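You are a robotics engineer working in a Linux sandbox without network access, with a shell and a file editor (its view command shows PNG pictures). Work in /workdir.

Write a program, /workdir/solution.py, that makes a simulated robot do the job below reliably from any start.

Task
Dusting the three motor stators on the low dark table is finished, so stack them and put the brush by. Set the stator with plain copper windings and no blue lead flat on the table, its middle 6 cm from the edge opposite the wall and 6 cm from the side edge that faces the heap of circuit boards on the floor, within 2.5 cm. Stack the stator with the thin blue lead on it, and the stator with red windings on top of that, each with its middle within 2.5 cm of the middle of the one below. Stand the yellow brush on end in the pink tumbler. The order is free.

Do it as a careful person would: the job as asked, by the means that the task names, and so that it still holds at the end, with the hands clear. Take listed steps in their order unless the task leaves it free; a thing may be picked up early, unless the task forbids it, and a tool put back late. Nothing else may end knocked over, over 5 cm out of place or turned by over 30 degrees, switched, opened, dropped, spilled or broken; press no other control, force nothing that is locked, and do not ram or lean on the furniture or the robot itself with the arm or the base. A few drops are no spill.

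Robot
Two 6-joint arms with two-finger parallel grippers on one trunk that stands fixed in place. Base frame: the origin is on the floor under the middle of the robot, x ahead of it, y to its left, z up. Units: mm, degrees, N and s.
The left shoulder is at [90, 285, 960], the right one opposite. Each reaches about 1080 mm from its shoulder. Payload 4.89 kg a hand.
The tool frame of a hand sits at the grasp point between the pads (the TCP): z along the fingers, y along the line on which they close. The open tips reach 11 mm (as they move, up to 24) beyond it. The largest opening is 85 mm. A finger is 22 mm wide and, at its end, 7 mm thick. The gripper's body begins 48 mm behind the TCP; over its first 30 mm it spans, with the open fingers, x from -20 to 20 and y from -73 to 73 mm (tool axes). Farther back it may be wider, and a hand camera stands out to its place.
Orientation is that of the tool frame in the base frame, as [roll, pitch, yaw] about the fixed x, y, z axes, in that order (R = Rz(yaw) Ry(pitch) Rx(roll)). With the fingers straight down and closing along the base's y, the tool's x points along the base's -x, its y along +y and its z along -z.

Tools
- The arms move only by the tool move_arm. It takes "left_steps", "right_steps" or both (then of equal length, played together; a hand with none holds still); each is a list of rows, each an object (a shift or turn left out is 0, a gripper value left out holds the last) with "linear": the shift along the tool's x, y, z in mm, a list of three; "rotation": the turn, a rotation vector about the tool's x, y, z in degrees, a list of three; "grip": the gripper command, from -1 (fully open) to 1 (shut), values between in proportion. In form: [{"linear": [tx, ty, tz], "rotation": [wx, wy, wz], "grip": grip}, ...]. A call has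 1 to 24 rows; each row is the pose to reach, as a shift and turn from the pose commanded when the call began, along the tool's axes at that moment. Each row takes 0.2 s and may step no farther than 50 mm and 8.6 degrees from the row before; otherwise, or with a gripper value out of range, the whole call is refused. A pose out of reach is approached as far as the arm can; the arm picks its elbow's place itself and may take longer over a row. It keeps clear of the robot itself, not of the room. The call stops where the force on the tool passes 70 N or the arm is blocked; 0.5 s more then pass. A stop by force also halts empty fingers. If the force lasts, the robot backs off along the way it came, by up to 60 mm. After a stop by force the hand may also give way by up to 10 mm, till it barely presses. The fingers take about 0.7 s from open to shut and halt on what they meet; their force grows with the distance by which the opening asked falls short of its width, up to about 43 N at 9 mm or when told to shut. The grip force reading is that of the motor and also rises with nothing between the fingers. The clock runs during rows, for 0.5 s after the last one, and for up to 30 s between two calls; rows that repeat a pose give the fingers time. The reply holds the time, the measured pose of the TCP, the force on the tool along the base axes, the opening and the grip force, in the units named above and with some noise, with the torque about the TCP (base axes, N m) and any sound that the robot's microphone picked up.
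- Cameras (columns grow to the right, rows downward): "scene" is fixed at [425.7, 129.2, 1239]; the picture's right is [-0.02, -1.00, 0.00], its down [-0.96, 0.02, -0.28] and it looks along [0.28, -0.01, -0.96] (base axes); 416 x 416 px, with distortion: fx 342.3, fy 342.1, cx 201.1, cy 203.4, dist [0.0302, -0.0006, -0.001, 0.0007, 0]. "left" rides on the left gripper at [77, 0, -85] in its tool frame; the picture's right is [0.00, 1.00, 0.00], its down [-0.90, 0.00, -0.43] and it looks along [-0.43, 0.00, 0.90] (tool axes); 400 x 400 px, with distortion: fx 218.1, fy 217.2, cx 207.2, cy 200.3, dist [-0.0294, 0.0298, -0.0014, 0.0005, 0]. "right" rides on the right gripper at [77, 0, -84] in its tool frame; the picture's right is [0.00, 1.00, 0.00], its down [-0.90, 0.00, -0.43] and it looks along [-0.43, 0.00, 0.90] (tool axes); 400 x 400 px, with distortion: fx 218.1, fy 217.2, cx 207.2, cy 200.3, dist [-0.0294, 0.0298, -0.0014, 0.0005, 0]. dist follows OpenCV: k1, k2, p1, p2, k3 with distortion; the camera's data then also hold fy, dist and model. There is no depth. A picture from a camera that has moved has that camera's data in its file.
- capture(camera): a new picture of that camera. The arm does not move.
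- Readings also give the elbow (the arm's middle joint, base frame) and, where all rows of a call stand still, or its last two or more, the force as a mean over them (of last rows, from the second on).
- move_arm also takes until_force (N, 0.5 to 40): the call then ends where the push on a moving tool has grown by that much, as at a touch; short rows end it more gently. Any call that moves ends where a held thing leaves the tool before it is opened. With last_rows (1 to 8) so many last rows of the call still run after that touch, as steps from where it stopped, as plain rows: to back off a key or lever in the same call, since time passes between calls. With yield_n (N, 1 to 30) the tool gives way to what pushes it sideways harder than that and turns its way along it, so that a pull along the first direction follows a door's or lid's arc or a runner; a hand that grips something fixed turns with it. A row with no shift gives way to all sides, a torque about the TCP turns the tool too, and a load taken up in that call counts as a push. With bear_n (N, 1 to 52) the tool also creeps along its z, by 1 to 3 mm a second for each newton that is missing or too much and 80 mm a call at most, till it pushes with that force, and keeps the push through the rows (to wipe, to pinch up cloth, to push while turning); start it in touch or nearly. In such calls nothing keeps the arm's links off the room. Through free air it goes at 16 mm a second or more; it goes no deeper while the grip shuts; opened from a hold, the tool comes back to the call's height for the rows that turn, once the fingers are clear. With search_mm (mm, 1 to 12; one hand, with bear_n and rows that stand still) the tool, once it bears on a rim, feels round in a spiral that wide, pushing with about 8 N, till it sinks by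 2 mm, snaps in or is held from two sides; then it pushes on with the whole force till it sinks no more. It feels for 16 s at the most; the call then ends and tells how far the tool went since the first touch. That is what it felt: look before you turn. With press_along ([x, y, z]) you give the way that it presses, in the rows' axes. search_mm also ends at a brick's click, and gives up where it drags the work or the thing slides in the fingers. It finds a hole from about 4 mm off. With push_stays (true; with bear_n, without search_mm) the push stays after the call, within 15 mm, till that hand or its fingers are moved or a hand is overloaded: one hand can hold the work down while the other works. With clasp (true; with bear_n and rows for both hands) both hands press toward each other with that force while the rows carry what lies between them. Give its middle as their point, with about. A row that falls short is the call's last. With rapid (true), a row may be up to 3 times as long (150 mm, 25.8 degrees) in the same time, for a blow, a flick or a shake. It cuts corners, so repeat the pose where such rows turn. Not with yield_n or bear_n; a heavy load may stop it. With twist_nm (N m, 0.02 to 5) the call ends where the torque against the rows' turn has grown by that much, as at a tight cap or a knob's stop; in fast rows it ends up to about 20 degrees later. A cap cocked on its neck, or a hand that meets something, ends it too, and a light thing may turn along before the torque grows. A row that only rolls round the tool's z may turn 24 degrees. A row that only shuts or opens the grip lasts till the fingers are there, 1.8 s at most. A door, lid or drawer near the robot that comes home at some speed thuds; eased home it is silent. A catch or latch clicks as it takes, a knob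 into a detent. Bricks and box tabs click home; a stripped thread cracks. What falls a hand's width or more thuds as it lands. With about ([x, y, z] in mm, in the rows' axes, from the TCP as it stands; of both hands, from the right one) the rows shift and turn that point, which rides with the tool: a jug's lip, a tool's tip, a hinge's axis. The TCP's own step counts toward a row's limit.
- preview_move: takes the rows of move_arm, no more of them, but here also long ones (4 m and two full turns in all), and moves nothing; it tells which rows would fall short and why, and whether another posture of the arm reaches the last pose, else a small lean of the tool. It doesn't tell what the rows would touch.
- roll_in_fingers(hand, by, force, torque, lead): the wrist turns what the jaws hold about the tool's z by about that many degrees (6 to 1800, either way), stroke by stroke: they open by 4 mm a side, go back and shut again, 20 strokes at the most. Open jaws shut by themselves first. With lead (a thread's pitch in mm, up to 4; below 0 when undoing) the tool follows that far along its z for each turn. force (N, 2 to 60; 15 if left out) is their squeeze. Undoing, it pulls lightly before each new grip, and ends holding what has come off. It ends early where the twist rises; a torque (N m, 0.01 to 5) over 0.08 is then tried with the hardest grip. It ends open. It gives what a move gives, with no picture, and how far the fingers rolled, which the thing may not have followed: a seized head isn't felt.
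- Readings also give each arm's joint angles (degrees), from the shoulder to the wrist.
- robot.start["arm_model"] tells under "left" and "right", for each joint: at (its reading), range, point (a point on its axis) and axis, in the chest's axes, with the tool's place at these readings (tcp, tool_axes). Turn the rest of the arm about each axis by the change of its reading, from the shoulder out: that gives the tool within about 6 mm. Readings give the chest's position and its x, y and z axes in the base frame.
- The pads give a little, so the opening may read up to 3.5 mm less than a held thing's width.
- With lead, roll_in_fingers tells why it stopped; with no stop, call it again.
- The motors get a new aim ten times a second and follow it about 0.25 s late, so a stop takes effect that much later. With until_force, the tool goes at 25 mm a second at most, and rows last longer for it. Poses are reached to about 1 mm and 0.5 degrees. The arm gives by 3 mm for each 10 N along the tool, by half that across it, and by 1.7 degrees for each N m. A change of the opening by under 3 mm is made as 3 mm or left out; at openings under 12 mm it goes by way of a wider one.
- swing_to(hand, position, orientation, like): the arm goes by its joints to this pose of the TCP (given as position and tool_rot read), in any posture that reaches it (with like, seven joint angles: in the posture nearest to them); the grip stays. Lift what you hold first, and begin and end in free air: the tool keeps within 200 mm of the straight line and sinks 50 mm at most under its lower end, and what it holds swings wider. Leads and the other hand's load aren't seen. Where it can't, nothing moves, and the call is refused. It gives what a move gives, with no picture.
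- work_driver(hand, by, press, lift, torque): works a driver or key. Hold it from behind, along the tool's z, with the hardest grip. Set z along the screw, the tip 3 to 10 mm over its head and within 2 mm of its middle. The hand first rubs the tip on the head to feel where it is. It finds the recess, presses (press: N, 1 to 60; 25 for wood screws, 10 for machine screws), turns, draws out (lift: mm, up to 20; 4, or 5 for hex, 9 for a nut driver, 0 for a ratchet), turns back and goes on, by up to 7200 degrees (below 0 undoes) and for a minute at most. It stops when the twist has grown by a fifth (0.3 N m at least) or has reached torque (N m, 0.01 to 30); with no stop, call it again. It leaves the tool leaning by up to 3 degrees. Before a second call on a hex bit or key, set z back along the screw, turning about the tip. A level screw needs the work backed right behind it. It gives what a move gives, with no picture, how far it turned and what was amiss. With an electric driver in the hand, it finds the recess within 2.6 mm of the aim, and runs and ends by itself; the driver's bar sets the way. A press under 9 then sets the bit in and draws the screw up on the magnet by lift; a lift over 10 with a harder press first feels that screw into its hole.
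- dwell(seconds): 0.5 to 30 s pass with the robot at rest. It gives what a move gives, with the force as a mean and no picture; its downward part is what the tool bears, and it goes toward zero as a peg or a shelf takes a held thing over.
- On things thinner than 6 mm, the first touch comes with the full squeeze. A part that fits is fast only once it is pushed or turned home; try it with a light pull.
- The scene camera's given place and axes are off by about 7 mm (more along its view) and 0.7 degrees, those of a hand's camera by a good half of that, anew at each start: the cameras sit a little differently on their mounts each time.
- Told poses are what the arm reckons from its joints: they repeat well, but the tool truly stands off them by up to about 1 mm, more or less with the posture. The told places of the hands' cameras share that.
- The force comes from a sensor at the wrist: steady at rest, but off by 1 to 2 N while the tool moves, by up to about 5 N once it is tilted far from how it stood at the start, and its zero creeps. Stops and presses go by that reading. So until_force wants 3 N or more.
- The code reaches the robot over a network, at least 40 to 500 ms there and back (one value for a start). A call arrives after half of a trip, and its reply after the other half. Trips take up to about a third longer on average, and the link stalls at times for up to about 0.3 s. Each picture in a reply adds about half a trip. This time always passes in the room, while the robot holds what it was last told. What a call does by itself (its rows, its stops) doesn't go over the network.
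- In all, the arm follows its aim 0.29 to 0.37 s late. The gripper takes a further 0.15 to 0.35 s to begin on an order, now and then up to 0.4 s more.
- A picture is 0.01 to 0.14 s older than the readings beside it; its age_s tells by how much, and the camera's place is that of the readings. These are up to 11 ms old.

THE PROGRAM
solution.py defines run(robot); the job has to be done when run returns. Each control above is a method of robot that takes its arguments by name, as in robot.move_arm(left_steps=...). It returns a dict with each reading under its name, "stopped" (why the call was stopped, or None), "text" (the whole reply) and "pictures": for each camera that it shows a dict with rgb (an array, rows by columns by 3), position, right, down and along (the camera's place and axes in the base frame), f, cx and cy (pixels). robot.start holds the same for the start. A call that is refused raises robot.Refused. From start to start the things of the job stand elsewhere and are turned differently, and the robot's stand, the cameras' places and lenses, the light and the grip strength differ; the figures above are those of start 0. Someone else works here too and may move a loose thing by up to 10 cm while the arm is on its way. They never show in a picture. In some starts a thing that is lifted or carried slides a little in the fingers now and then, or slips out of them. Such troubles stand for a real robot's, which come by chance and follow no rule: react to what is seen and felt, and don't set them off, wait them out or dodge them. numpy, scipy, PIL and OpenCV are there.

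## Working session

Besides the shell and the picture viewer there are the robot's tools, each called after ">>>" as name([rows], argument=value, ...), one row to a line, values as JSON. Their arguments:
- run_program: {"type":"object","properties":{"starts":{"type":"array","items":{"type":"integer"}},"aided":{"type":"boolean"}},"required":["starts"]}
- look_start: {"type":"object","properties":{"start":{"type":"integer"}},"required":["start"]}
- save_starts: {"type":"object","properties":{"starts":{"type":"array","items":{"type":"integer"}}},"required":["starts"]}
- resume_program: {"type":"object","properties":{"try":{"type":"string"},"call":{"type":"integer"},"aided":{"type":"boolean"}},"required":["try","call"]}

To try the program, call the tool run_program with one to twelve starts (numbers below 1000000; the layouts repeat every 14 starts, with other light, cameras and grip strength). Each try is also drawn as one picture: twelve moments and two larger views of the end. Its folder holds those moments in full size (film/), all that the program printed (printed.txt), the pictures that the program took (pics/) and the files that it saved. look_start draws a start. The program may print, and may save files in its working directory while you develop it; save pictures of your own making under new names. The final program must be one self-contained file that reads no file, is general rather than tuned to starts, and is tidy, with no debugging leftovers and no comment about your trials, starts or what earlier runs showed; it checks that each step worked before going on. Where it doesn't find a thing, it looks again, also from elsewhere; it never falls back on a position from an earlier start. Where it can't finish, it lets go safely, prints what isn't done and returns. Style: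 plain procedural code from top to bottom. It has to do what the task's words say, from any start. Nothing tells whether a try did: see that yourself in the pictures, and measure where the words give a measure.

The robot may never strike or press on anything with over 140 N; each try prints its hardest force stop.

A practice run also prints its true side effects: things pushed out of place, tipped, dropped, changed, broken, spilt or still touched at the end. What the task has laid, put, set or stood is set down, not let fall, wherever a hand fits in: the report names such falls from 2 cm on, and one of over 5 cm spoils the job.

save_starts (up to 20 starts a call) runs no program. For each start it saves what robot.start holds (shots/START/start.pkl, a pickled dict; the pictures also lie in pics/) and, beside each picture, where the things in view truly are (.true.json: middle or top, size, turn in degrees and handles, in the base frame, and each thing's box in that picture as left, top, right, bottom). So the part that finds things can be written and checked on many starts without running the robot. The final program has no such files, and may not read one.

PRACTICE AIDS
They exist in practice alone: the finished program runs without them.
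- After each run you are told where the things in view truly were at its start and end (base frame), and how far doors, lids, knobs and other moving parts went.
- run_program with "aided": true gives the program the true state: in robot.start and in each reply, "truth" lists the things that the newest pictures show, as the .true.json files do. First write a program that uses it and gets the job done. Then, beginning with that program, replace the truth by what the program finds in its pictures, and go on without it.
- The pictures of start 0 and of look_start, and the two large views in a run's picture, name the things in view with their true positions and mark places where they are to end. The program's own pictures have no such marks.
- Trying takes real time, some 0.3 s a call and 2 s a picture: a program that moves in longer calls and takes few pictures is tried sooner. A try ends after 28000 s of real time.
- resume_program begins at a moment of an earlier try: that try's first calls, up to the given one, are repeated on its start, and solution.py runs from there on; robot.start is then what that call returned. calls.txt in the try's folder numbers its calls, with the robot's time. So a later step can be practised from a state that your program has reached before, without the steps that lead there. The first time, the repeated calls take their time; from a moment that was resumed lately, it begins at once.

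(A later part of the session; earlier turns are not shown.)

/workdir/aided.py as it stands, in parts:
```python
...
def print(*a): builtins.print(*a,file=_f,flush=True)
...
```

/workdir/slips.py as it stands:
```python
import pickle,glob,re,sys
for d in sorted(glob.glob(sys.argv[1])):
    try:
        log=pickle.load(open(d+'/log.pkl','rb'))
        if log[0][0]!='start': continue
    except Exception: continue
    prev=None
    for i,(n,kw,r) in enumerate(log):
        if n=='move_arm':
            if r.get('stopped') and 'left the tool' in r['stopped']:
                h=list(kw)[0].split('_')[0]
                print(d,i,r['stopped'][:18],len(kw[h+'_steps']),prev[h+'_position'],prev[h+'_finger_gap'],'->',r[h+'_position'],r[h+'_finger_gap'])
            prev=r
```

```bash
cd /workdir && cut -c1-220 runs/036_start321/notes.txt; python3 slips.py 'runs/036_start*'
```

```text
scene [871.0 -19.0 398.0] 0.75 0.00 [543.4 133.5 305.0 11.9 0.0] 0.81 flat ((red [727.0 222.9 332.5] 28.6 0.79 0.21 0.00) (copper [638.5 74.8 342.1] 30.6 0.77 0.06 0.00) (blue [657.7 -19.4 336.2] 26.6 0.63 0.04 0.24)) [8
brush plan left 32.9 [32.0 7.0 50.0] -33.4 8 [0.0 0.0 0.0]
brush hover [3.6 0.2 -0.1] 0.85
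held [33.9 6.5 48.5] 0.18
look [-2.0 2.0 0.0] 0.59 -33.4 8 5.44
in [876.7 -22.8 433.8] [876.4 -23.4 434.5] 425.8 stopped in row 10 (left hand): the force on the tool changed
hidden 0.99 0.00
scene [871.0 -19.0 398.0] 0.69 1.00 [898.7 -40.0 417.7 -43.0 50.3] 0.48 on edge ((red [726.6 222.9 332.6] 28.4 0.79 0.21 0.00) (copper [638.5 74.9 342.2] 30.6 0.77 0.06 0.00) (blue [657.9 -19.1 336.5] 26.4 0.63 0.04 0.25
inspect blue [656.0 -18.8 341.1] 0.71 300.0 30 0.34
plan left 66.5 [660.5 -26.6 332.0] [180.0 0.0 -60.0] 70 [746.4 3.3 377.0] 345.0 -240.0
hover [23.6 16.1 0.0]
scene [871.0 -19.0 398.0] 0.70 1.00 [906.7 -48.9 413.9 -44.0 37.6] 0.50 flat ((red [726.8 222.8 333.2] 28.4 0.80 0.21 0.00) (copper [638.8 74.9 342.6] 30.6 0.78 0.05 0.00) (blue [680.5 -2.1 337.6] 27.1 0.65 0.03 0.34)) [
inspect blue [679.9 -1.3 341.4] 0.71 300.0 26 0.49
plan left 66.5 [683.8 -9.4 332.0] [180.0 0.0 -64.0] 70 [745.8 3.0 377.0] 345.0 -244.0
hover [1.3 0.5 0.0]
around [-0.4 0.9 -0.0] 0.51
slide [-10.0 0.0 -5.0] [-0.0 -0.0 -0.0] 0.49
slide [-10.0 0.0 -5.0] [-0.0 -0.0 -0.0] 0.60
down [745.8 3.0 332.0] [745.2 3.0 332.3] stopped in row 13 (left hand): the force on the tool changed
scene [871.0 -19.0 398.0] 0.69 1.00 [919.8 -44.1 375.4 -25.0 0.7] 0.44 flat ((red [726.9 222.8 332.9] 28.4 0.80 0.21 0.00) (copper [638.7 74.8 342.6] 30.5 0.77 0.05 0.00) (blue [744.6 11.9 338.5] 27.8 0.65 0.03 0.56)) [8
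inspect copper [637.7 74.6 345.4] 0.80 300.0 72 0.28
plan left 0.00 [637.7 74.6 332.0] [-180.0 0.0 -108.0] 84 [592.0 0.0 377.0] 345.0 72.0
hover [0.1 -0.1 0.0]
around [-0.0 -0.0 0.0] 0.68
slide [0.0 0.0 -12.0] [-0.0 -0.0 -0.0] 0.56
slide [0.0 0.0 -12.0] [-0.0 -0.0 -0.0] 0.69
down [592.0 0.0 332.0] [592.1 -0.3 332.2] stopped in row 14 (left hand): the force on the tool changed
scene [871.0 -19.0 398.0] 0.69 1.00 [899.5 -40.7 419.2 -41.4 50.1] 0.49 on edge ((red [726.7 222.8 333.0] 28.3 0.80 0.21 0.00) (copper [592.3 -0.6 341.0] 30.8 0.74 0.06 0.00) (blue [744.5 12.0 338.8] 27.8 0.65 0.03 0.58)
inspect blue [743.6 12.1 342.5] 0.69 300.0 26 0.49
plan left 8.06 [743.6 12.1 332.0] [-180.0 0.0 -154.0] 78 [657.2 55.8 377.0] 345.0 41.0
hover [0.5 0.8 0.0]
around [9.0 4.4 -0.0] 0.45
slide [-10.0 -0.0 -5.0] [-0.0 -0.0 -1.0] 0.48
slide [-10.0 -0.0 -5.0] [-0.0 -0.0 -1.0] 0.47
below [-0.0 0.2 0.0]
down [592.3 -0.5 381.0] [593.1 -0.6 381.1] stopped in row 15 (left hand): the force on the tool changed
scene [871.0 -19.0 398.0] 0.70 1.00 [902.2 -40.3 417.5 -33.9 52.4] 0.58 flat ((red [726.7 223.0 333.1] 28.3 0.79 0.21 0.00) (blue [593.4 -0.1 384.6] 26.7 0.66 0.04 0.23)) [896.1 -34.4 436.0]
inspect red [726.4 222.4 333.2] 0.84 300.0 52 0.56
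plan left 2.57 [726.4 222.4 332.0] [-180.0 0.0 -128.0] 78 [646.4 67.6 377.0] 345.0 52.0
hover [-1.2 1.0 0.0]
around [-0.0 -0.0 0.0] 0.76
slide [0.0 0.0 -2.0] [-0.0 -0.0 -1.0] 0.73
slide [0.0 0.0 -2.0] [-0.0 -0.0 -1.0] 0.63
below [0.7 1.5 0.0]
down [594.1 1.3 426.0] [594.7 1.5 429.3] stopped in row 14 (left hand): the force on the tool changed
scene [871.0 -19.0 398.0] 0.70 1.00 [903.2 -45.6 411.3 -44.7 47.9] 0.54 flat ((red [594.6 0.1 425.5] 28.1 0.73 0.21 0.01)) [896.4 -34.3 436.0]
runs/036_start319 118 stopped in row 3 ( 3 [740.6, 15.9, 332.2] 56.0 -> [741.8, 15.7, 376.7] 42.2
runs/036_start319 190 stopped in row 6 ( 8 [727.0, 222.1, 377.2] 56.0 -> [661.8, 93.1, 377.3] 42.2
runs/036_start320 182 stopped in row 3 ( 3 [678.3, 219.8, 332.4] 56.0 -> [677.6, 220.0, 377.3] 42.3
runs/036_start323 84 stopped in row 3 ( 3 [632.2, 17.5, 333.6] 62.0 -> [631.4, 18.4, 375.2] 48.4
```

>>> run_program(starts=[324,325,326,327,328,329,330,331,332,333,334,335])

```text
start 324: the program ran to its end; ended at 358 s after 204 calls; force stops 0; side effects: none; picture: runs/037_start324/film.png
truly, at the start (base frame, mm): copper stator middle [645.0, -7.0, 326.0], turned -56.0 degrees; low table middle [732.0, 140.0, 150.0], turned -90.0 degrees; stator with a blue lead middle [737.0, 1.0, 324.0], turned -98.0 degrees; red stator middle [725.0, 221.0, 319.0], turned -128.0 degrees; yellow brush middle [544.0, 133.0, 305.0], turned 12.0 degrees; pink tumbler middle [870.0, -20.0, 349.0], turned -90.0 degrees; yellow screwdriver middle [788.0, 228.0, 309.0], turned -45.0 degrees; brown screwdriver middle [716.0, 161.0, 313.0], turned -32.0 degrees; small red screwdriver middle [724.0, 308.0, 306.0], turned 8.0 degrees; plastic lever middle [668.0, 288.0, 303.0],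 turned 7.0 degrees; small dark blue capacitor middle [648.0, 177.0, 305.0], turned -20.0 degrees; small black capacitor middle [623.0, 189.0, 305.0], turned -16.0 degrees; adapter cord middle [928.0, -66.0, 391.0]; pale blue box capacitor middle [633.0, 181.0, 302.0], turned -38.0 degrees; ceramic resistor middle [657.0, 168.0, 302.0], turned 2.0 degrees; remote control middle [814.0, 240.0, 311.0], turned -49.0 degrees
truly, at the end (base frame, mm): copper stator middle [590.0, 3.0, 326.0], turned -56.0 degrees; low table middle [731.0, 140.0, 150.0], turned -90.0 degrees; stator with a blue lead middle [580.0, -9.0, 373.0], turned -128.0 degrees; red stator middle [589.0, 2.0, 413.0], turned -143.0 degrees; yellow brush middle [886.0, -30.0, 382.0], turned 147.0 degrees; pink tumbler middle [870.0, -20.0, 349.0], turned -90.0 degrees; plastic lever middle [668.0, 289.0, 303.0], turned 7.0 degrees; small red screwdriver middle [724.0, 308.0, 306.0], turned 8.0 degrees

start 325: the program ran to its end; ended at 416 s after 207 calls; force stops 0; side effects: none; picture: runs/037_start325/film.png
truly, at the start (base frame, mm): copper stator middle [619.0, -70.0, 326.0], turned 93.0 degrees; low table middle [732.0, 90.0, 150.0], turned -90.0 degrees; stator with a blue lead middle [760.0, -66.0, 324.0], turned -2.0 degrees; red stator middle [725.0, 171.0, 319.0], turned -128.0 degrees; yellow brush middle [544.0, 83.0, 305.0], turned 12.0 degrees; pink tumbler middle [870.0, -70.0, 349.0], turned -90.0 degrees; adapter cord middle [928.0, -116.0, 391.0]; small red screwdriver middle [724.0, 258.0, 306.0], turned 8.0 degrees; plastic lever middle [668.0, 238.0, 303.0], turned 7.0 degrees; yellow screwdriver middle [788.0, 178.0, 309.0], turned -45.0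 degrees; brown screwdriver middle [716.0, 111.0, 313.0], turned -32.0 degrees; pale blue box capacitor middle [633.0, 131.0, 302.0], turned -38.0 degrees; remote control middle [814.0, 190.0, 311.0], turned -49.0 degrees; white capacitor middle [608.0, 132.0, 303.0], turned -82.0 degrees; ceramic resistor middle [657.0, 118.0, 302.0], turned 2.0 degrees; beige plastic scrap middle [678.0, 106.0, 304.0], turned -70.0 degrees
truly, at the end (base frame, mm): copper stator middle [591.0, -52.0, 326.0], turned 92.0 degrees; low table middle [732.0, 90.0, 150.0], turned -90.0 degrees; stator with a blue lead middle [604.0, -38.0, 373.0], turned 43.0 degrees; red stator middle [592.0, -47.0, 413.0], turned -128.0 degrees; yellow brush middle [888.0, -66.0, 381.0], turned -167.0 degrees; pink tumbler middle [870.0, -70.0, 349.0], turned -90.0 degrees; plastic lever middle [668.0, 238.0, 303.0], turned 7.0 degrees

start 326: the program ran to its end; ended at 370 s after 180 calls; force stops 0; side effects: none; picture: runs/037_start326/film.png
truly, at the start (base frame, mm): copper stator middle [633.0, 17.0, 326.0], turned 105.0 degrees; low table middle [732.0, 140.0, 150.0], turned -90.0 degrees; stator with a blue lead middle [737.0, 1.0, 324.0], turned -98.0 degrees; red stator middle [725.0, 221.0, 319.0], turned -128.0 degrees; yellow brush middle [544.0, 133.0, 305.0], turned 12.0 degrees; pink tumbler middle [870.0, -20.0, 349.0], turned -90.0 degrees; plastic lever middle [668.0, 288.0, 303.0], turned 7.0 degrees; brown screwdriver middle [716.0, 161.0, 313.0], turned -32.0 degrees; small red screwdriver middle [724.0, 308.0, 306.0], turned 8.0 degrees; white capacitor middle [608.0, 182.0, 303.0], turned -82.0 degrees; pale blue box capacitor middle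 [633.0, 181.0, 302.0], turned -38.0 degrees; yellow screwdriver middle [788.0, 228.0, 309.0], turned -45.0 degrees; ceramic resistor middle [657.0, 168.0, 302.0], turned 2.0 degrees; beige plastic scrap middle [678.0, 156.0, 304.0], turned -70.0 degrees; remote control middle [814.0, 240.0, 311.0], turned -49.0 degrees
truly, at the end (base frame, mm): copper stator middle [592.0, -4.0, 326.0], turned 104.0 degrees; low table middle [732.0, 140.0, 150.0], turned -90.0 degrees; stator with a blue lead middle [583.0, -12.0, 373.0], turned -129.0 degrees; red stator middle [593.0, -1.0, 413.0], turned -128.0 degrees; yellow brush middle [886.0, -30.0, 382.0], turned 146.0 degrees; pink tumbler middle [870.0, -20.0, 349.0], turned -90.0 degrees; plastic lever middle [668.0, 288.0, 303.0], turned 7.0 degrees; small red screwdriver middle [724.0, 308.0, 306.0], turned 8.0 degrees

start 327: the program ran to its end; ended at 324 s after 178 calls; force stops 0; side effects: none; picture: runs/037_start327/film.png
truly, at the start (base frame, mm): copper stator middle [567.0, -17.0, 326.0], turned 151.0 degrees; low table middle [682.0, 140.0, 150.0], turned -90.0 degrees; stator with a blue lead middle [687.0, 1.0, 324.0], turned -98.0 degrees; red stator middle [675.0, 221.0, 319.0], turned -128.0 degrees; yellow brush middle [494.0, 133.0, 305.0], turned 12.0 degrees; pink tumbler middle [820.0, -20.0, 349.0], turned -90.0 degrees; brown screwdriver middle [666.0, 161.0, 313.0], turned -32.0 degrees; plastic lever middle [618.0, 288.0, 303.0], turned 7.0 degrees; adapter cord middle [878.0, -66.0, 391.0]; white capacitor middle [558.0, 182.0, 303.0], turned -82.0 degrees; small red screwdriver middle [674.0, 308.0, 306.0], turned 8.0 degrees; pale blue box capacitor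 middle [583.0, 181.0, 302.0], turned -38.0 degrees; yellow screwdriver middle [738.0, 228.0, 309.0], turned -45.0 degrees; ceramic resistor middle [607.0, 168.0, 302.0], turned 2.0 degrees; beige plastic scrap middle [628.0, 156.0, 304.0], turned -70.0 degrees; remote control middle [764.0, 240.0, 311.0], turned -49.0 degrees
truly, at the end (base frame, mm): copper stator middle [545.0, -4.0, 326.0], turned 152.0 degrees; low table middle [682.0, 140.0, 150.0], turned -90.0 degrees; stator with a blue lead middle [536.0, -14.0, 373.0], turned -128.0 degrees; red stator middle [546.0, -4.0, 413.0], turned -128.0 degrees; yellow brush middle [838.0, -24.0, 382.0], turned 160.0 degrees; pink tumbler middle [820.0, -20.0, 349.0], turned -90.0 degrees; plastic lever middle [618.0, 288.0, 303.0], turned 7.0 degrees; small red screwdriver middle [674.0, 308.0, 306.0], turned 8.0 degrees; yellow screwdriver middle [738.0, 228.0, 309.0], turned -45.0 degrees; brown screwdriver middle [666.0, 161.0, 313.0], turned -32.0 degrees

start 328: the program ran to its end; ended at 389 s after 207 calls; force stops 0; side effects: none; picture: runs/037_start328/film.png
truly, at the start (base frame, mm): copper stator middle [621.0, -24.0, 326.0], turned -171.0 degrees; low table middle [732.0, 140.0, 150.0], turned -90.0 degrees; stator with a blue lead middle [737.0, 1.0, 324.0], turned -98.0 degrees; red stator middle [725.0, 221.0, 319.0], turned -128.0 degrees; yellow brush middle [544.0, 133.0, 305.0], turned 12.0 degrees; pink tumbler middle [889.0, -20.0, 349.0], turned 69.0 degrees; brown screwdriver middle [716.0, 161.0, 313.0], turned -32.0 degrees; white capacitor middle [608.0, 182.0, 303.0], turned -82.0 degrees; plastic lever middle [668.0, 288.0, 303.0], turned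 7.0 degrees; pale blue box capacitor middle [633.0, 181.0, 302.0], turned -38.0 degrees; ceramic resistor middle [657.0, 168.0, 302.0], turned 2.0 degrees; small red screwdriver middle [724.0, 308.0, 306.0], turned 8.0 degrees; beige plastic scrap middle [678.0, 156.0, 304.0], turned -70.0 degrees; yellow screwdriver middle [788.0, 228.0, 309.0], turned -45.0 degrees
truly, at the end (base frame, mm): copper stator middle [593.0, 1.0, 326.0], turned -172.0 degrees; low table middle [732.0, 140.0, 150.0], turned -90.0 degrees; stator with a blue lead middle [581.0, -9.0, 372.0], turned -132.0 degrees; red stator middle [591.0, 0.0, 413.0], turned -128.0 degrees; yellow brush middle [888.0, -18.0, 384.0], turned 141.0 degrees; pink tumbler middle [889.0, -20.0, 349.0], turned 69.0 degrees; plastic lever middle [668.0, 288.0, 303.0], turned 7.0 degrees; small red screwdriver middle [724.0, 308.0, 306.0], turned 8.0 degrees

start 329: the program ran to its end; ended at 461 s after 205 calls; force stops 0; side effects: none; picture: runs/037_start329/film.png
truly, at the start (base frame, mm): copper stator middle [570.0, 29.0, 326.0], turned -171.0 degrees; low table middle [682.0, 140.0, 150.0], turned -90.0 degrees; stator with a blue lead middle [687.0, 1.0, 324.0], turned -98.0 degrees; red stator middle [675.0, 221.0, 319.0], turned -128.0 degrees; yellow brush middle [494.0, 133.0, 305.0], turned 12.0 degrees; pink tumbler middle [776.0, -26.0, 349.0], turned -163.0 degrees; brown screwdriver middle [666.0, 161.0, 313.0], turned -32.0 degrees; plastic lever middle [618.0, 288.0, 303.0], turned 7.0 degrees; small red screwdriver middle [674.0, 308.0, 306.0], turned 8.0 degrees; yellow screwdriver middle [738.0, 228.0, 309.0], turned -45.0 degrees; small dark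 blue capacitor middle [598.0, 177.0, 305.0], turned -20.0 degrees; small black capacitor middle [555.0, 197.0, 303.0], turned -80.0 degrees; pale blue box capacitor middle [583.0, 181.0, 302.0], turned -38.0 degrees; white capacitor middle [558.0, 182.0, 303.0], turned -82.0 degrees; small dark blue capacitor middle [575.0, 173.0, 303.0], turned -15.0 degrees; ceramic resistor middle [607.0, 168.0, 302.0], turned 2.0 degrees
truly, at the end (base frame, mm): copper stator middle [544.0, -1.0, 326.0], turned -178.0 degrees; low table middle [682.0, 140.0, 150.0], turned -90.0 degrees; stator with a blue lead middle [534.0, -10.0, 373.0], turned -128.0 degrees; red stator middle [543.0, 2.0, 413.0], turned -128.0 degrees; yellow brush middle [792.0, -37.0, 382.0], turned 151.0 degrees; pink tumbler middle [776.0, -26.0, 349.0], turned -163.0 degrees; plastic lever middle [618.0, 288.0, 303.0], turned 7.0 degrees; small red screwdriver middle [674.0, 308.0, 306.0], turned 8.0 degrees; yellow screwdriver middle [738.0, 228.0, 309.0], turned -45.0 degrees; brown screwdriver middle [666.0, 161.0, 313.0], turned -32.0 degrees

start 330: the program ran to its end; ended at 372 s after 204 calls; force stops 0; side effects: none; picture: runs/037_start330/film.png
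truly, at the start (base frame, mm): copper stator middle [643.0, 25.0, 326.0], turned -106.0 degrees; low table middle [732.0, 190.0, 150.0], turned -90.0 degrees; stator with a blue lead middle [737.0, 51.0, 324.0], turned -98.0 degrees; red stator middle [725.0, 271.0, 319.0], turned -128.0 degrees; yellow brush middle [544.0, 183.0, 305.0], turned 12.0 degrees; pink tumbler middle [870.0, 30.0, 349.0], turned -90.0 degrees; plastic lever middle [668.0, 338.0, 303.0], turned 7.0 degrees; small red screwdriver middle [724.0, 358.0, 306.0], turned 8.0 degrees; brown screwdriver middle [716.0, 211.0, 313.0], turned -32.0 degrees; white capacitor middle [608.0, 232.0, 303.0], turned -82.0 degrees; pale blue box capacitor middle [633.0, 231.0, 302.0], turned -38.0 degrees; yellow screwdriver middle [788.0, 278.0, 309.0], turned -45.0 degrees; ceramic resistor middle [657.0, 218.0, 302.0], turned 2.0 degrees; beige plastic scrap middle [678.0, 206.0, 304.0], turned -70.0 degrees; adapter cord middle [928.0, -16.0, 391.0]; remote control middle [814.0, 290.0, 311.0], turned -49.0 degrees
truly, at the end (base frame, mm): copper stator middle [594.0, 53.0, 326.0], turned -104.0 degrees; low table middle [732.0, 190.0, 150.0], turned -90.0 degrees; stator with a blue lead middle [585.0, 40.0, 373.0], turned -128.0 degrees; red stator middle [594.0, 52.0, 413.0], turned -128.0 degrees; yellow brush middle [889.0, 27.0, 382.0], turned 164.0 degrees; pink tumbler middle [870.0, 30.0, 349.0], turned -90.0 degrees; plastic lever middle [668.0, 338.0, 303.0], turned 7.0 degrees; small red screwdriver middle [724.0, 358.0, 306.0], turned 8.0 degrees; brown screwdriver middle [716.0, 211.0, 313.0], turned -32.0 degrees; white capacitor middle [608.0, 232.0, 303.0], turned -82.0 degrees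; pale blue box capacitor middle [633.0, 231.0, 302.0], turned -38.0 degrees; yellow screwdriver middle [788.0, 278.0, 309.0], turned -45.0 degrees

start 331: the program ran to its end; ended at 310 s after 177 calls; force stops 0; side effects: none; picture: runs/037_start331/film.png
truly, at the start (base frame, mm): copper stator middle [538.0, 19.0, 326.0], turned -78.0 degrees; low table middle [682.0, 190.0, 150.0], turned -90.0 degrees; stator with a blue lead middle [687.0, 51.0, 324.0], turned -98.0 degrees; red stator middle [675.0, 271.0, 319.0], turned -128.0 degrees; yellow brush middle [494.0, 183.0, 305.0], turned 12.0 degrees; pink tumbler middle [820.0, 30.0, 349.0], turned -90.0 degrees; small red screwdriver middle [674.0, 358.0, 306.0], turned 8.0 degrees; yellow screwdriver middle [738.0, 278.0, 309.0], turned -45.0 degrees; plastic lever middle [618.0, 338.0, 303.0], turned 7.0 degrees; brown screwdriver middle [666.0, 211.0, 313.0], turned -32.0 degrees; remote control middle [764.0, 290.0, 311.0], turned -49.0 degrees; small dark blue capacitor middle [598.0, 227.0, 305.0], turned -20.0 degrees; small black capacitor middle [573.0, 239.0, 305.0], turned -16.0 degrees; pale blue box capacitor middle [583.0, 231.0, 302.0], turned -38.0 degrees; ceramic resistor middle [607.0, 218.0, 302.0], turned 2.0 degrees; small black capacitor middle [555.0, 247.0, 303.0], turned -80.0 degrees
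truly, at the end (base frame, mm): copper stator middle [540.0, 55.0, 326.0], turned -78.0 degrees; low table middle [682.0, 190.0, 150.0], turned -90.0 degrees; stator with a blue lead middle [532.0, 41.0, 373.0], turned -128.0 degrees; red stator middle [542.0, 50.0, 413.0], turned -128.0 degrees; yellow brush middle [839.0, 27.0, 382.0], turned 164.0 degrees; pink tumbler middle [820.0, 30.0, 349.0], turned -90.0 degrees; plastic lever middle [618.0, 338.0, 303.0], turned 7.0 degrees; small red screwdriver middle [674.0, 358.0, 306.0], turned 8.0 degrees; brown screwdriver middle [666.0, 211.0, 313.0], turned -32.0 degrees; yellow screwdriver middle [738.0, 278.0, 309.0], turned -45.0 degrees; white capacitor middle [558.0, 232.0, 303.0], turned -82.0 degrees; pale blue box capacitor middle [583.0, 231.0, 302.0], turned -38.0 degrees; ceramic resistor middle [607.0, 218.0, 302.0], turned 2.0 degrees

start 332: the program ran to its end; ended at 447 s after 205 calls; force stops 0; side effects: none; picture: runs/037_start332/film.png
truly, at the start (base frame, mm): copper stator middle [634.0, 4.0, 326.0], turned 5.0 degrees; low table middle [732.0, 140.0, 150.0], turned -90.0 degrees; stator with a blue lead middle [737.0, 1.0, 324.0], turned -98.0 degrees; red stator middle [725.0, 221.0, 319.0], turned -128.0 degrees; yellow brush middle [544.0, 133.0, 305.0], turned 12.0 degrees; pink tumbler middle [870.0, -20.0, 349.0], turned -90.0 degrees; brown screwdriver middle [716.0, 161.0, 313.0], turned -32.0 degrees; white capacitor middle [608.0, 182.0, 303.0], turned -82.0 degrees; adapter cord middle [928.0, -66.0, 391.0]; pale blue box capacitor middle [633.0, 181.0, 302.0], turned -38.0 degrees; plastic lever middle [668.0, 288.0, 303.0], turned 7.0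 degrees; ceramic resistor middle [657.0, 168.0, 302.0], turned 2.0 degrees; beige plastic scrap middle [678.0, 156.0, 304.0], turned -70.0 degrees; small red screwdriver middle [724.0, 308.0, 306.0], turned 8.0 degrees; yellow screwdriver middle [788.0, 228.0, 309.0], turned -45.0 degrees
truly, at the end (base frame, mm): copper stator middle [592.0, 1.0, 326.0], turned 2.0 degrees; low table middle [732.0, 140.0, 150.0], turned -90.0 degrees; stator with a blue lead middle [588.0, -8.0, 373.0], turned -128.0 degrees; red stator middle [599.0, 2.0, 413.0], turned -128.0 degrees; yellow brush middle [885.0, -29.0, 382.0], turned 147.0 degrees; pink tumbler middle [869.0, -20.0, 349.0], turned -90.0 degrees; plastic lever middle [668.0, 288.0, 303.0], turned 7.0 degrees; small red screwdriver middle [724.0, 308.0, 306.0], turned 8.0 degrees

start 333: the program ran to its end; ended at 333 s after 178 calls; force stops 0; side effects: none; picture: runs/037_start333/film.png
truly, at the start (base frame, mm): copper stator middle [635.0, -10.0, 326.0], turned 140.0 degrees; low table middle [732.0, 140.0, 150.0], turned -90.0 degrees; stator with a blue lead middle [737.0, 1.0, 324.0], turned -98.0 degrees; red stator middle [725.0, 221.0, 319.0], turned -128.0 degrees; yellow brush middle [544.0, 133.0, 305.0], turned 12.0 degrees; pink tumbler middle [852.0, -20.0, 349.0], turned 170.0 degrees; plastic lever middle [668.0, 288.0, 303.0], turned 7.0 degrees; small red screwdriver middle [724.0, 308.0, 306.0], turned 8.0 degrees; adapter cord middle [928.0, -66.0, 391.0]; brown screwdriver middle [716.0, 161.0, 313.0], turned -32.0 degrees; yellow screwdriver middle [788.0, 228.0, 309.0], turned -45.0 degrees; white capacitor middle [608.0, 182.0, 303.0], turned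 -82.0 degrees; pale blue box capacitor middle [633.0, 181.0, 302.0], turned -38.0 degrees; ceramic resistor middle [657.0, 168.0, 302.0], turned 2.0 degrees; beige plastic scrap middle [678.0, 156.0, 304.0], turned -70.0 degrees; remote control middle [814.0, 240.0, 311.0], turned -49.0 degrees
truly, at the end (base frame, mm): copper stator middle [595.0, -4.0, 326.0], turned 140.0 degrees; low table middle [732.0, 140.0, 150.0], turned -90.0 degrees; stator with a blue lead middle [587.0, -12.0, 373.0], turned -128.0 degrees; red stator middle [598.0, -2.0, 413.0], turned -128.0 degrees; yellow brush middle [870.0, -24.0, 382.0], turned 161.0 degrees; pink tumbler middle [852.0, -20.0, 349.0], turned 170.0 degrees; plastic lever middle [668.0, 288.0, 303.0], turned 7.0 degrees; small red screwdriver middle [724.0, 308.0, 306.0], turned 8.0 degrees

start 334: the program ran to its end; ended at 330 s after 178 calls; force stops 0; side effects: none; picture: runs/037_start334/film.png
truly, at the start (base frame, mm): copper stator middle [589.0, 75.0, 326.0], turned -107.0 degrees; low table middle [682.0, 140.0, 150.0], turned -90.0 degrees; stator with a blue lead middle [687.0, 1.0, 324.0], turned -98.0 degrees; red stator middle [675.0, 221.0, 319.0], turned -128.0 degrees; yellow brush middle [494.0, 133.0, 305.0], turned 12.0 degrees; pink tumbler middle [815.0, -10.0, 349.0], turned -89.0 degrees; plastic lever middle [618.0, 288.0, 303.0], turned 7.0 degrees; small red screwdriver middle [674.0, 308.0, 306.0], turned 8.0 degrees; brown screwdriver middle [666.0, 161.0, 313.0], turned -32.0 degrees; adapter cord middle [878.0, -66.0, 391.0]; white capacitor middle [558.0, 182.0, 303.0], turned -82.0 degrees; pale blue box capacitor middle [583.0, 181.0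, 302.0], turned -38.0 degrees; yellow screwdriver middle [738.0, 228.0, 309.0], turned -45.0 degrees; ceramic resistor middle [607.0, 168.0, 302.0], turned 2.0 degrees; beige plastic scrap middle [628.0, 156.0, 304.0], turned -70.0 degrees; remote control middle [764.0, 240.0, 311.0], turned -49.0 degrees
truly, at the end (base frame, mm): copper stator middle [543.0, -1.0, 326.0], turned -108.0 degrees; low table middle [682.0, 140.0, 150.0], turned -90.0 degrees; stator with a blue lead middle [534.0, -16.0, 373.0], turned -128.0 degrees; red stator middle [545.0, -7.0, 413.0], turned -128.0 degrees; yellow brush middle [832.0, -17.0, 382.0], turned 161.0 degrees; pink tumbler middle [815.0, -10.0, 349.0], turned -89.0 degrees; plastic lever middle [618.0, 288.0, 303.0], turned 7.0 degrees; small red screwdriver middle [674.0, 308.0, 306.0], turned 8.0 degrees; yellow screwdriver middle [738.0, 228.0, 309.0], turned -45.0 degrees; brown screwdriver middle [666.0, 161.0, 313.0], turned -32.0 degrees

start 335: the program ran to its end; ended at 448 s after 243 calls; force stops 0; side effects: none; picture: runs/037_start335/film.png
truly, at the start (base frame, mm): copper stator middle [639.0, 75.0, 326.0], turned -107.0 degrees; low table middle [731.0, 140.0, 150.0], turned -90.0 degrees; stator with a blue lead middle [644.0, -27.0, 324.0], turned -149.0 degrees; red stator middle [725.0, 221.0, 319.0], turned -128.0 degrees; yellow brush middle [544.0, 133.0, 305.0], turned 12.0 degrees; pink tumbler middle [870.0, -20.0, 349.0], turned -90.0 degrees; plastic lever middle [668.0, 289.0, 303.0], turned 7.0 degrees; small red screwdriver middle [724.0, 308.0, 306.0], turned 8.0 degrees; brown screwdriver middle [716.0, 161.0, 313.0], turned -32.0 degrees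; yellow screwdriver middle [788.0, 228.0, 309.0], turned -45.0 degrees; white capacitor middle [608.0, 182.0, 303.0], turned -82.0 degrees; pale blue box capacitor middle [633.0, 181.0, 302.0], turned -38.0 degrees; ceramic resistor middle [657.0, 168.0, 302.0], turned 2.0 degrees; adapter cord middle [928.0, -66.0, 391.0]; beige plastic scrap middle [678.0, 156.0, 304.0], turned -70.0 degrees; remote control middle [814.0, 240.0, 311.0], turned -49.0 degrees
truly, at the end (base frame, mm): copper stator middle [596.0, 1.0, 326.0], turned -106.0 degrees; low table middle [732.0, 140.0, 150.0], turned -90.0 degrees; stator with a blue lead middle [586.0, -11.0, 373.0], turned -139.0 degrees; red stator middle [601.0, -3.0, 413.0], turned -128.0 degrees; yellow brush middle [887.0, -26.0, 382.0], turned 147.0 degrees; pink tumbler middle [870.0, -20.0, 349.0], turned -90.0 degrees; plastic lever middle [668.0, 289.0, 303.0], turned 7.0 degrees; small red screwdriver middle [724.0, 308.0, 306.0], turned 8.0 degrees
```

View /workdir/runs/037_start328/film.png

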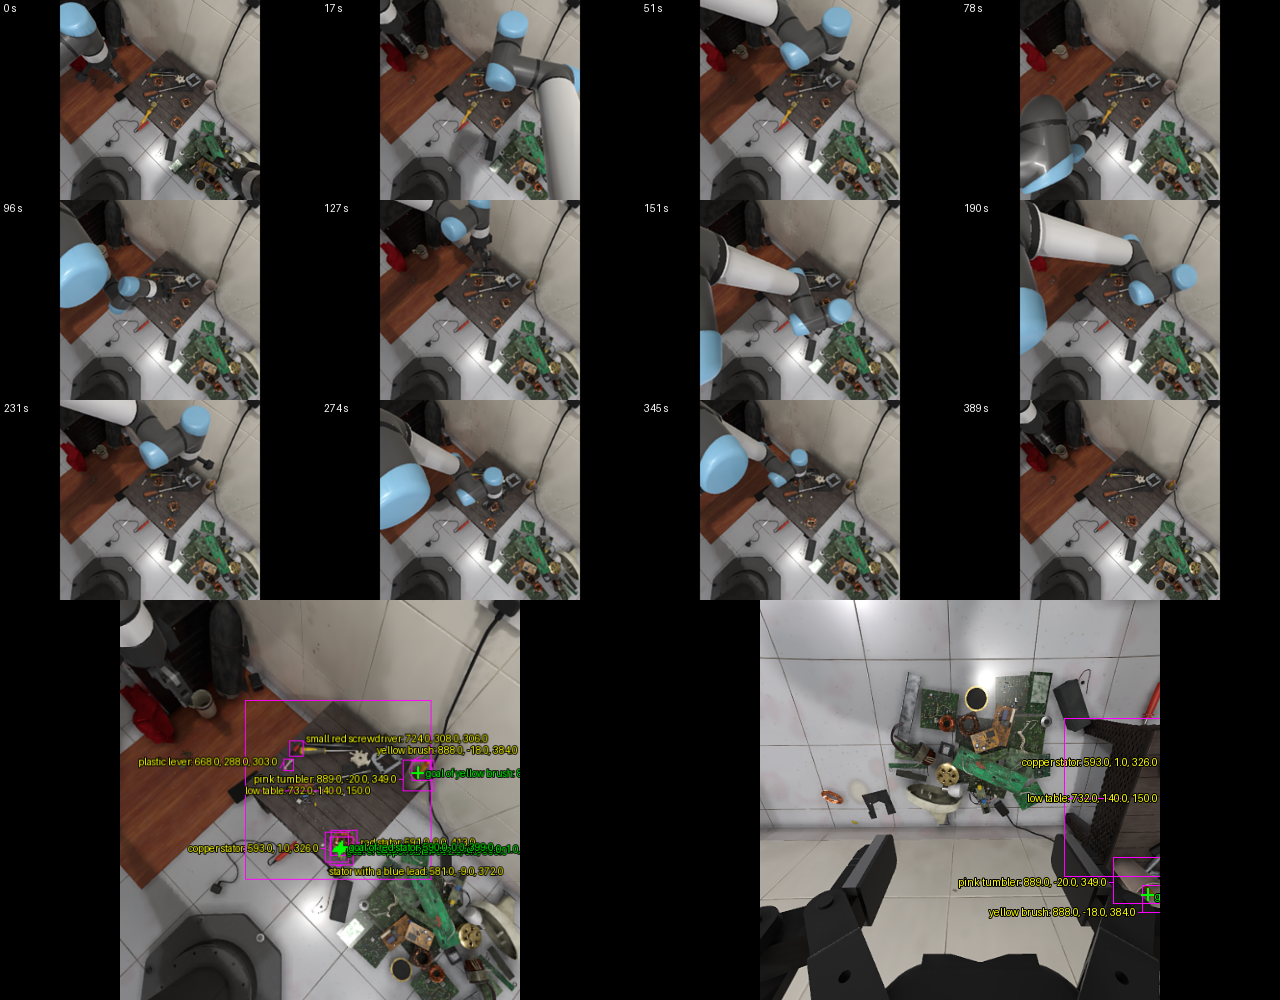

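View /workdir/runs/037_start335/film.png

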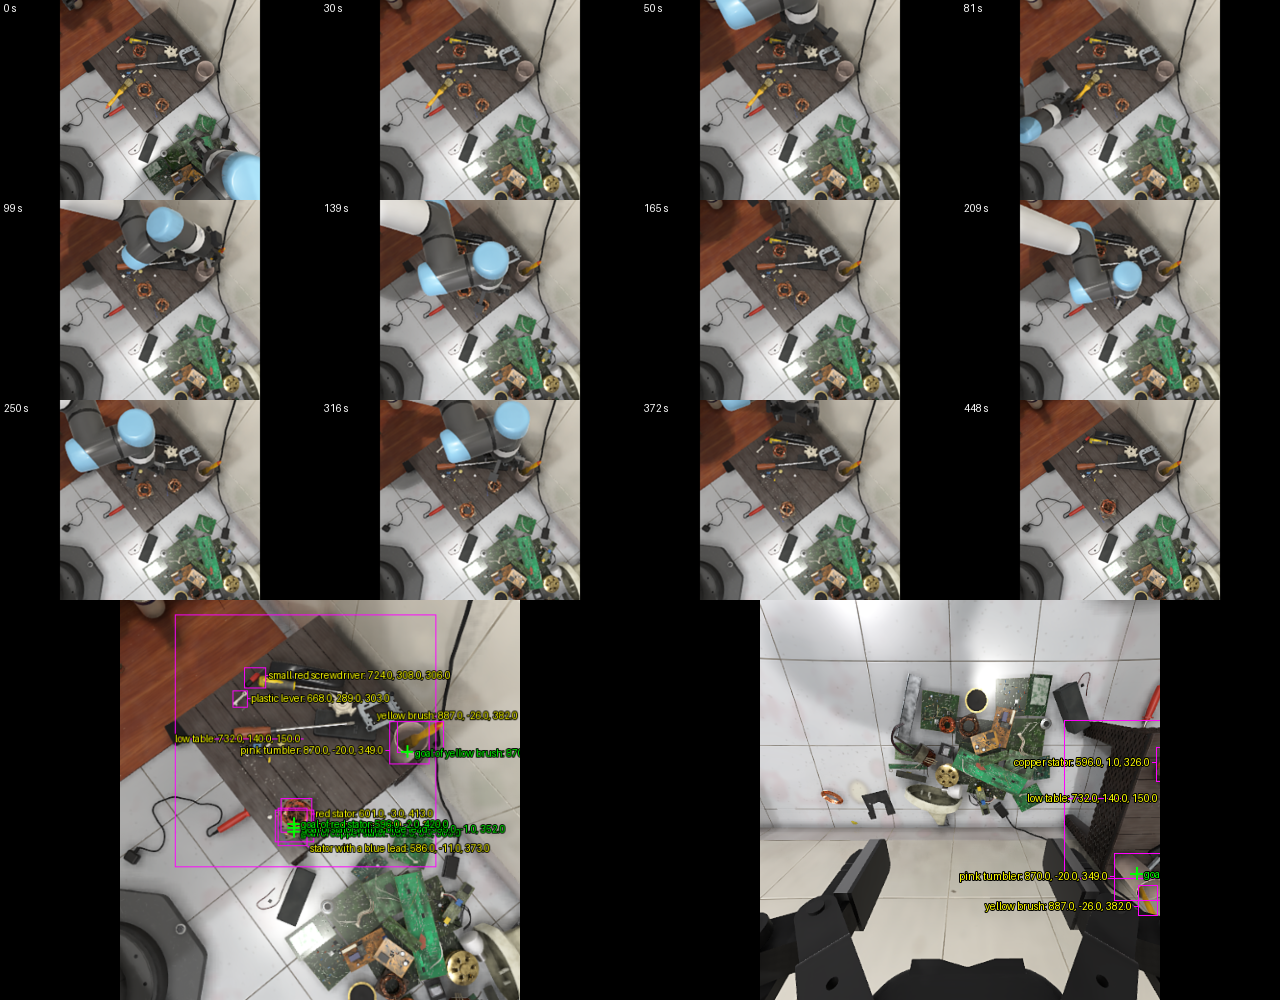

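```bash
cd /workdir && for d in runs/037_start* runs/035_start*; do echo "$d calls $(wc -l < $d/calls.txt) printed:[$(cat $d/printed.txt)] $(awk '{printf "%s", ($4=="move_arm")?"m":($4=="capture")?"C":"p"}' $d/calls.txt | cut -c30-)"; done; cmp solution.py runs/037_start335/solution.py && echo "solution.py is the file that ran"
```

```text
runs/037_start324 calls 204 printed:[] mmCmmmmmmmmmmmmmCmmmCmmmmCmCmCmCmCmCmmCmmmCpmmmCmmCmCmCmmmmmmmCmCmCmCmCmCmmmCmmmCpmmmCmmCmCmCmCmCmCmmCmmmCpmmmCmmCmCmmCmmmmmmCmCmCmCmCmCmmmCmmmCpmmmCmmCmCmmCmmmmmmCmCmCmCmCmCm
runs/037_start325 calls 207 printed:[] mmCmmmmmmmmmmmmmCmmmCmmmmmCmCmCmCmCmCmmCmmmCpmmmmCmmCmCmCmCmCmCmmCmmmCpmmmCmmCmCmCmmmmmmmCmCmCmCmCmCmmCmmmCmmpmmCmmCmCmmCmmmmmmmmCmCmCmCmCmCmmCmmmCpmmmCmmCmCmmCmmmmmmCmCmCmCmCmCm
runs/037_start326 calls 180 printed:[] mmCmmmmmmmmmmmmmCmmmCmmmmCmCmCmCmCmCmmCmmmCpmmmCmmCmCmCmmmmmmmCmCmCmCmCmCmmmCmmmCpmmmCmmCmCmmCmmmmmmmCmCmCmCmCmCmmmCmmmCpmmmCmmCmCmmCmmmmmmCmCmCmCmCmCm
runs/037_start327 calls 178 printed:[] mCmmmmmmmmmmmmmCmmmCmmmmCmCmCmCmCmCmmCmmmCpmmmCmmCmCmCmmmmmmmCmCmCmCmCmCmmmCmmmCpmmmCmmCmCmmCmmmmmmCmCmCmCmCmCmmmCmmmCpmmmCmmCmCmmCmmmmmmCmCmCmCmCmCm
runs/037_start328 calls 207 printed:[] ppmmCmmmmmmmmmmmmmCmmmCmmmmCmCmCmCmCmCmmCmmmCpmmmCmmCmCmCmmmmmmmCmCmCmCmCmCmmmCmmmCpmmmCmmCmCmCmCmCmCmmmCmmmCpmmmCmmCmCmmCmmmmmmCmCmCmCmCmCmmmCmmmCpmmmCmmCmCmmCmmmmmmCmCmCmCmCmCm
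runs/037_start329 calls 205 printed:[] mCmmmmmmmmmmmmmCmmmCmmmmCmCmCmCmCmCmmCmmmCpmmmmCmmCmCmCmCmCmCmmmCmmmCpmmmCmmCmCmCmmmmmmmCmCmCmCmCmCmmmCmmmCpmmmCmmCmCmmCmmmmmmCmCmCmCmCmCmmmCmmmCpmmmCmmCmCmmCmmmmmmCmCmCmCmCmCm
runs/037_start330 calls 204 printed:[] mCmmmmmmmmmmmmmCmmmCmmmmCmCmCmCmCmCmmCmmmCpmmmCmmCmCmCmCmCmCmmmCmmmCpmmmCmmCmCmCmmmmmmmCmCmCmCmCmCmmmCmmmCpmmmCmmCmCmmCmmmmmmCmCmCmCmCmCmmmCmmmCpmmmCmmCmCmmCmmmmmmCmCmCmCmCmCm
runs/037_start331 calls 177 printed:[] mCmmmmmmmmmmmmmCmmmCmmmmCmCmCmCmCmCmmCmmmCpmmmCmmCmCmCmmmmmmmCmCmCmCmCmCmmCmmmCpmmmCmmCmCmmCmmmmmmCmCmCmCmCmCmmmCmmmCpmmmCmmCmCmmCmmmmmmCmCmCmCmCmCm
runs/037_start332 calls 205 printed:[] mmCmmmmmmmmmmmmmCmmmCmmmmCmCmCmCmCmCmmCmmmCpmmmCmmCmCmCmCmCmCmmmCmmmCpmmmCmmCmCmCmmmmmmmCmCmCmCmCmCmmmCmmmCpmmmCmmCmCmmCmmmmmmCmCmCmCmCmCmmmCmmmCpmmmCmmCmCmmCmmmmmmCmCmCmCmCmCm
runs/037_start333 calls 178 printed:[] mCmmmmmmmmmmmmmCmmmCmmmmCmCmCmCmCmCmmCmmmCpmmmCmmCmCmCmmmmmmmCmCmCmCmCmCmmmCmmmCpmmmCmmCmCmmCmmmmmmCmCmCmCmCmCmmmCmmmCpmmmCmmCmCmmCmmmmmmCmCmCmCmCmCm
runs/037_start334 calls 178 printed:[] mCmmmmmmmmmmmmmCmmmCmmmmCmCmCmCmCmCmmCmmmCpmmmCmmCmCmCmmmmmmmCmCmCmCmCmCmmmCmmmCpmmmCmmCmCmmCmmmmmmCmCmCmCmCmCmmmCmmmCpmmmCmmCmCmmCmmmmmmCmCmCmCmCmCm
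runs/037_start335 calls 243 printed:[] mmCmmmmmmmmmmmmmCmmmCmmmmCmCmCmCmCmCmmCmmmCpmmmCmmCmCmCmCmCmCmmCmmmCpmmmmCmmCmCmCmmmmmmmCmCmCmCmCmCmmmCmmmCpmmmCmmCmCmCmmmmmmmCmCmCmCmCmCmmmCmmmCpmmmCmmCmCmmCmmmmmmCmCmCmCmCmCmmmCmmmCpmmmCmmCmCmmCmmmmmmCmCmCmCmCmCm
runs/035_start300 calls 181 printed:[] ppmmCmmmmmmmmmmmmmCmmmCmmmmCmCmCmCmCmCmmCmmmCpmmmCmmCmCmCmmmmmmmCmCmCmCmCmCmmmCmmmCpmmmCmmCmCmmCmmmmmmCmCmCmCmCmCmmmCmmmCpmmmCmmCmCmmCmmmmmmCmCmCmCmCmCm
runs/035_start301 calls 179 printed:[] mCmmmmmmmmmmmmmCmmmCmmmmCmCmCmCmCmCmmCmmmCpmmmmCmmCmCmCmmmmmmmCmCmCmCmCmCmmmCmmmCpmmmCmmCmCmmCmmmmmmCmCmCmCmCmCmmmCmmmCpmmmCmmCmCmmCmmmmmmCmCmCmCmCmCm
runs/035_start302 calls 204 printed:[] mCmmmmmmmmmmmmmCmmmCmmmmCmCmCmCmCmCmmCmmmCpmmmCmmCmCmCmCmCmCmmmCmmmCpmmmCmmCmCmCmmmmmmmCmCmCmCmCmCmmmCmmmCpmmmCmmCmCmmCmmmmmmCmCmCmCmCmCmmmCmmmCpmmmCmmCmCmmCmmmmmmCmCmCmCmCmCm
runs/035_start303 calls 177 printed:[] mCmmmmmmmmmmmmmCmmmCmmmmCmCmCmCmCmCmmCmmmCpmmmCmmCmCmCmmmmmmmCmCmCmCmCmCmmCmmmCpmmmCmmCmCmmCmmmmmmCmCmCmCmCmCmmmCmmmCpmmmCmmCmCmmCmmmmmmCmCmCmCmCmCm
runs/035_start304 calls 180 printed:[] pmmCmmmmmmmmmmmmmCmmmCmmmmCmCmCmCmCmCmmCmmmCpmmmCmmCmCmCmmmmmmmCmCmCmCmCmCmmmCmmmCpmmmCmmCmCmmCmmmmmmCmCmCmCmCmCmmmCmmmCpmmmCmmCmCmmCmmmmmmCmCmCmCmCmCm
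runs/035_start305 calls 205 printed:[] mCmmmmmmmmmmmmmCmmmCmmmmCmCmCmCmCmCmmCmmmCpmmmCmmCmCmmCmmmmmmmCmCmCmCmCmCmmmCmmmCpmmmCmmCmCmCmCmCmCmmmCmmmCpmmmCmmCmCmmCmmmmmmCmCmCmCmCmCmmmCmmmCpmmmCmmCmCmmCmmmmmmCmCmCmCmCmCm
runs/035_start306 calls 179 printed:[] mCmmmmmmmmmmmmmCmmmCmmmmCmCmCmCmCmCmmmCmmmCpmmmCmmCmCmCmmmmmmmCmCmCmCmCmCmmmCmmmCpmmmCmmCmCmmCmmmmmmCmCmCmCmCmCmmmCmmmCpmmmCmmCmCmmCmmmmmmCmCmCmCmCmCm
runs/035_start307 calls 206 printed:[] pmmCmmmmmmmmmmmmmCmmmCmmmmCmCmCmCmCmCmmCmmmCpmmmmCmmCmCmCmCmCmCmmmCmmmCpmmmCmmCmCmCmmmmmmmCmCmCmCmCmCmmCmmmCpmmmCmmCmCmmCmmmmmmCmCmCmCmCmCmmmCmmmCpmmmCmmCmCmmCmmmmmmCmCmCmCmCmCm
runs/035_start308 calls 210 printed:[] mCmmmmmmmmmmmmmCmmmCmmmmCmCmCmCmCmCmmmCmmmCpmmmCmmCmCmCmmmmmmmCmCmCmCmCmCmmCmmmCpmmmCmmCmCmmCmmmmmmCmCmCmCmCmCmmmCmmmCpmmmCmmCmmmmmCmCmCmCmCmCmmmCmmmCpmmmCmmCmCmmCmmmmmmCmCmCmCmCmCm
runs/035_start309 calls 180 printed:[] pmmCmmmmmmmmmmmmmCmmmCmmmmCmCmCmCmCmCmmCmmmCpmmmCmmCmCmCmmmmmmmCmCmCmCmCmCmmmCmmmCpmmmCmmCmCmmCmmmmmmCmCmCmCmCmCmmmCmmmCpmmmCmmCmCmmCmmmmmmCmCmCmCmCmCm
runs/035_start310 calls 179 printed:[] mmCmmmmmmmmmmmmmCmmmCmmmmCmCmCmCmCmCmmCmmmCpmmmCmmCmCmCmmmmmmmCmCmCmCmCmCmmmCmmmCpmmmCmmCmCmmCmmmmmmCmCmCmCmCmCmmmCmmmCpmmmCmmCmCmmCmmmmmmCmCmCmCmCmCm
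runs/035_start311 calls 242 printed:[] mmCmmmmmmmmmmmmmCmmmCmmmmmCmCmCmCmCmCmmCmmmCpmmmmCmmCmCmCmmmmmmmCmCmCmCmCmCmmCmmmCmmpmmCmmmCmCmCmCmCmCmmCmmmCpmmmCmmCmCmmmmmmCmCmCmCmCmCmmmCmmmCpmmmCmmCmCmmCmmmmmmCmCmCmCmCmCmmmCmmmCpmmmCmmCmCmmCmmmmmmCmCmCmCmCmCm
solution.py is the file that ran
```

```bash
cd /workdir && python3 - <<'E'
import glob,re
from PIL import Image, ImageDraw
def pics(d): return sorted(p for p in glob.glob(d+'/pics/*.png'))
P=pics('runs/037_start328'); print(len(P),P[:5],P[-7:])
ims=[Image.open(p).convert('RGB') for p in P[-6:]]
W=Image.new('RGB',(1200,800))
for i,m in enumerate(ims): W.paste(m,(400*(i%3),400*(i//3)))
W.save('/tmp/end328.png')
# aborted approaches
rows=[]
for n in (324,325,328,329,330,332):
    d=f'runs/037_start{n}'
    L=[l.split() for l in open(d+'/calls.txt')]
    s=''.join('m' if l[3]=='move_arm' else 'C' if l[3]=='capture' else 'p' for l in L)
    m=re.search(r'pm{3,4}(C)mmCmCmCmCmCmC',s)
    k=s[:m.start(1)].count('C')
    P=pics(d); off=len(P)-s.count('C')
    print(n,m.start(1)+1,k,off,P[off+k])
    rows.append((n,P,off+k))
W=Image.new('RGB',(4*300,6*300))
for r,(n,P,k) in enumerate(rows):
    for c,j in enumerate((k-2,k-1,k+7,k+8)):
        im=Image.open(P[j]).convert('RGB').resize((300,300)); ImageDraw.Draw(im).text((3,3),f'{n} {"before" if c<2 else "after"} {P[j].split("/")[-1]}',fill='yellow'); W.paste(im,(300*c,300*r))
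W.save('/tmp/aborts.png')
E
```

```text
69 ['runs/037_start328/pics/000_left.png', 'runs/037_start328/pics/000_right.png', 'runs/037_start328/pics/000_scene.png', 'runs/037_start328/pics/004_right.png', 'runs/037_start328/pics/006_right.png'] ['runs/037_start328/pics/223_left.png', 'runs/037_start328/pics/231_left.png', 'runs/037_start328/pics/233_left.png', 'runs/037_start328/pics/235_left.png', 'runs/037_start328/pics/237_left.png', 'runs/037_start328/pics/239_left.png', 'runs/037_start328/pics/241_left.png']
324 115 35 3 runs/037_start324/pics/139_left.png
325 79 23 3 runs/037_start325/pics/100_left.png
328 117 35 3 runs/037_start328/pics/143_left.png
329 77 23 3 runs/037_start329/pics/099_left.png
330 76 23 3 runs/037_start330/pics/096_left.png
332 77 23 3 runs/037_start332/pics/097_left.png
```

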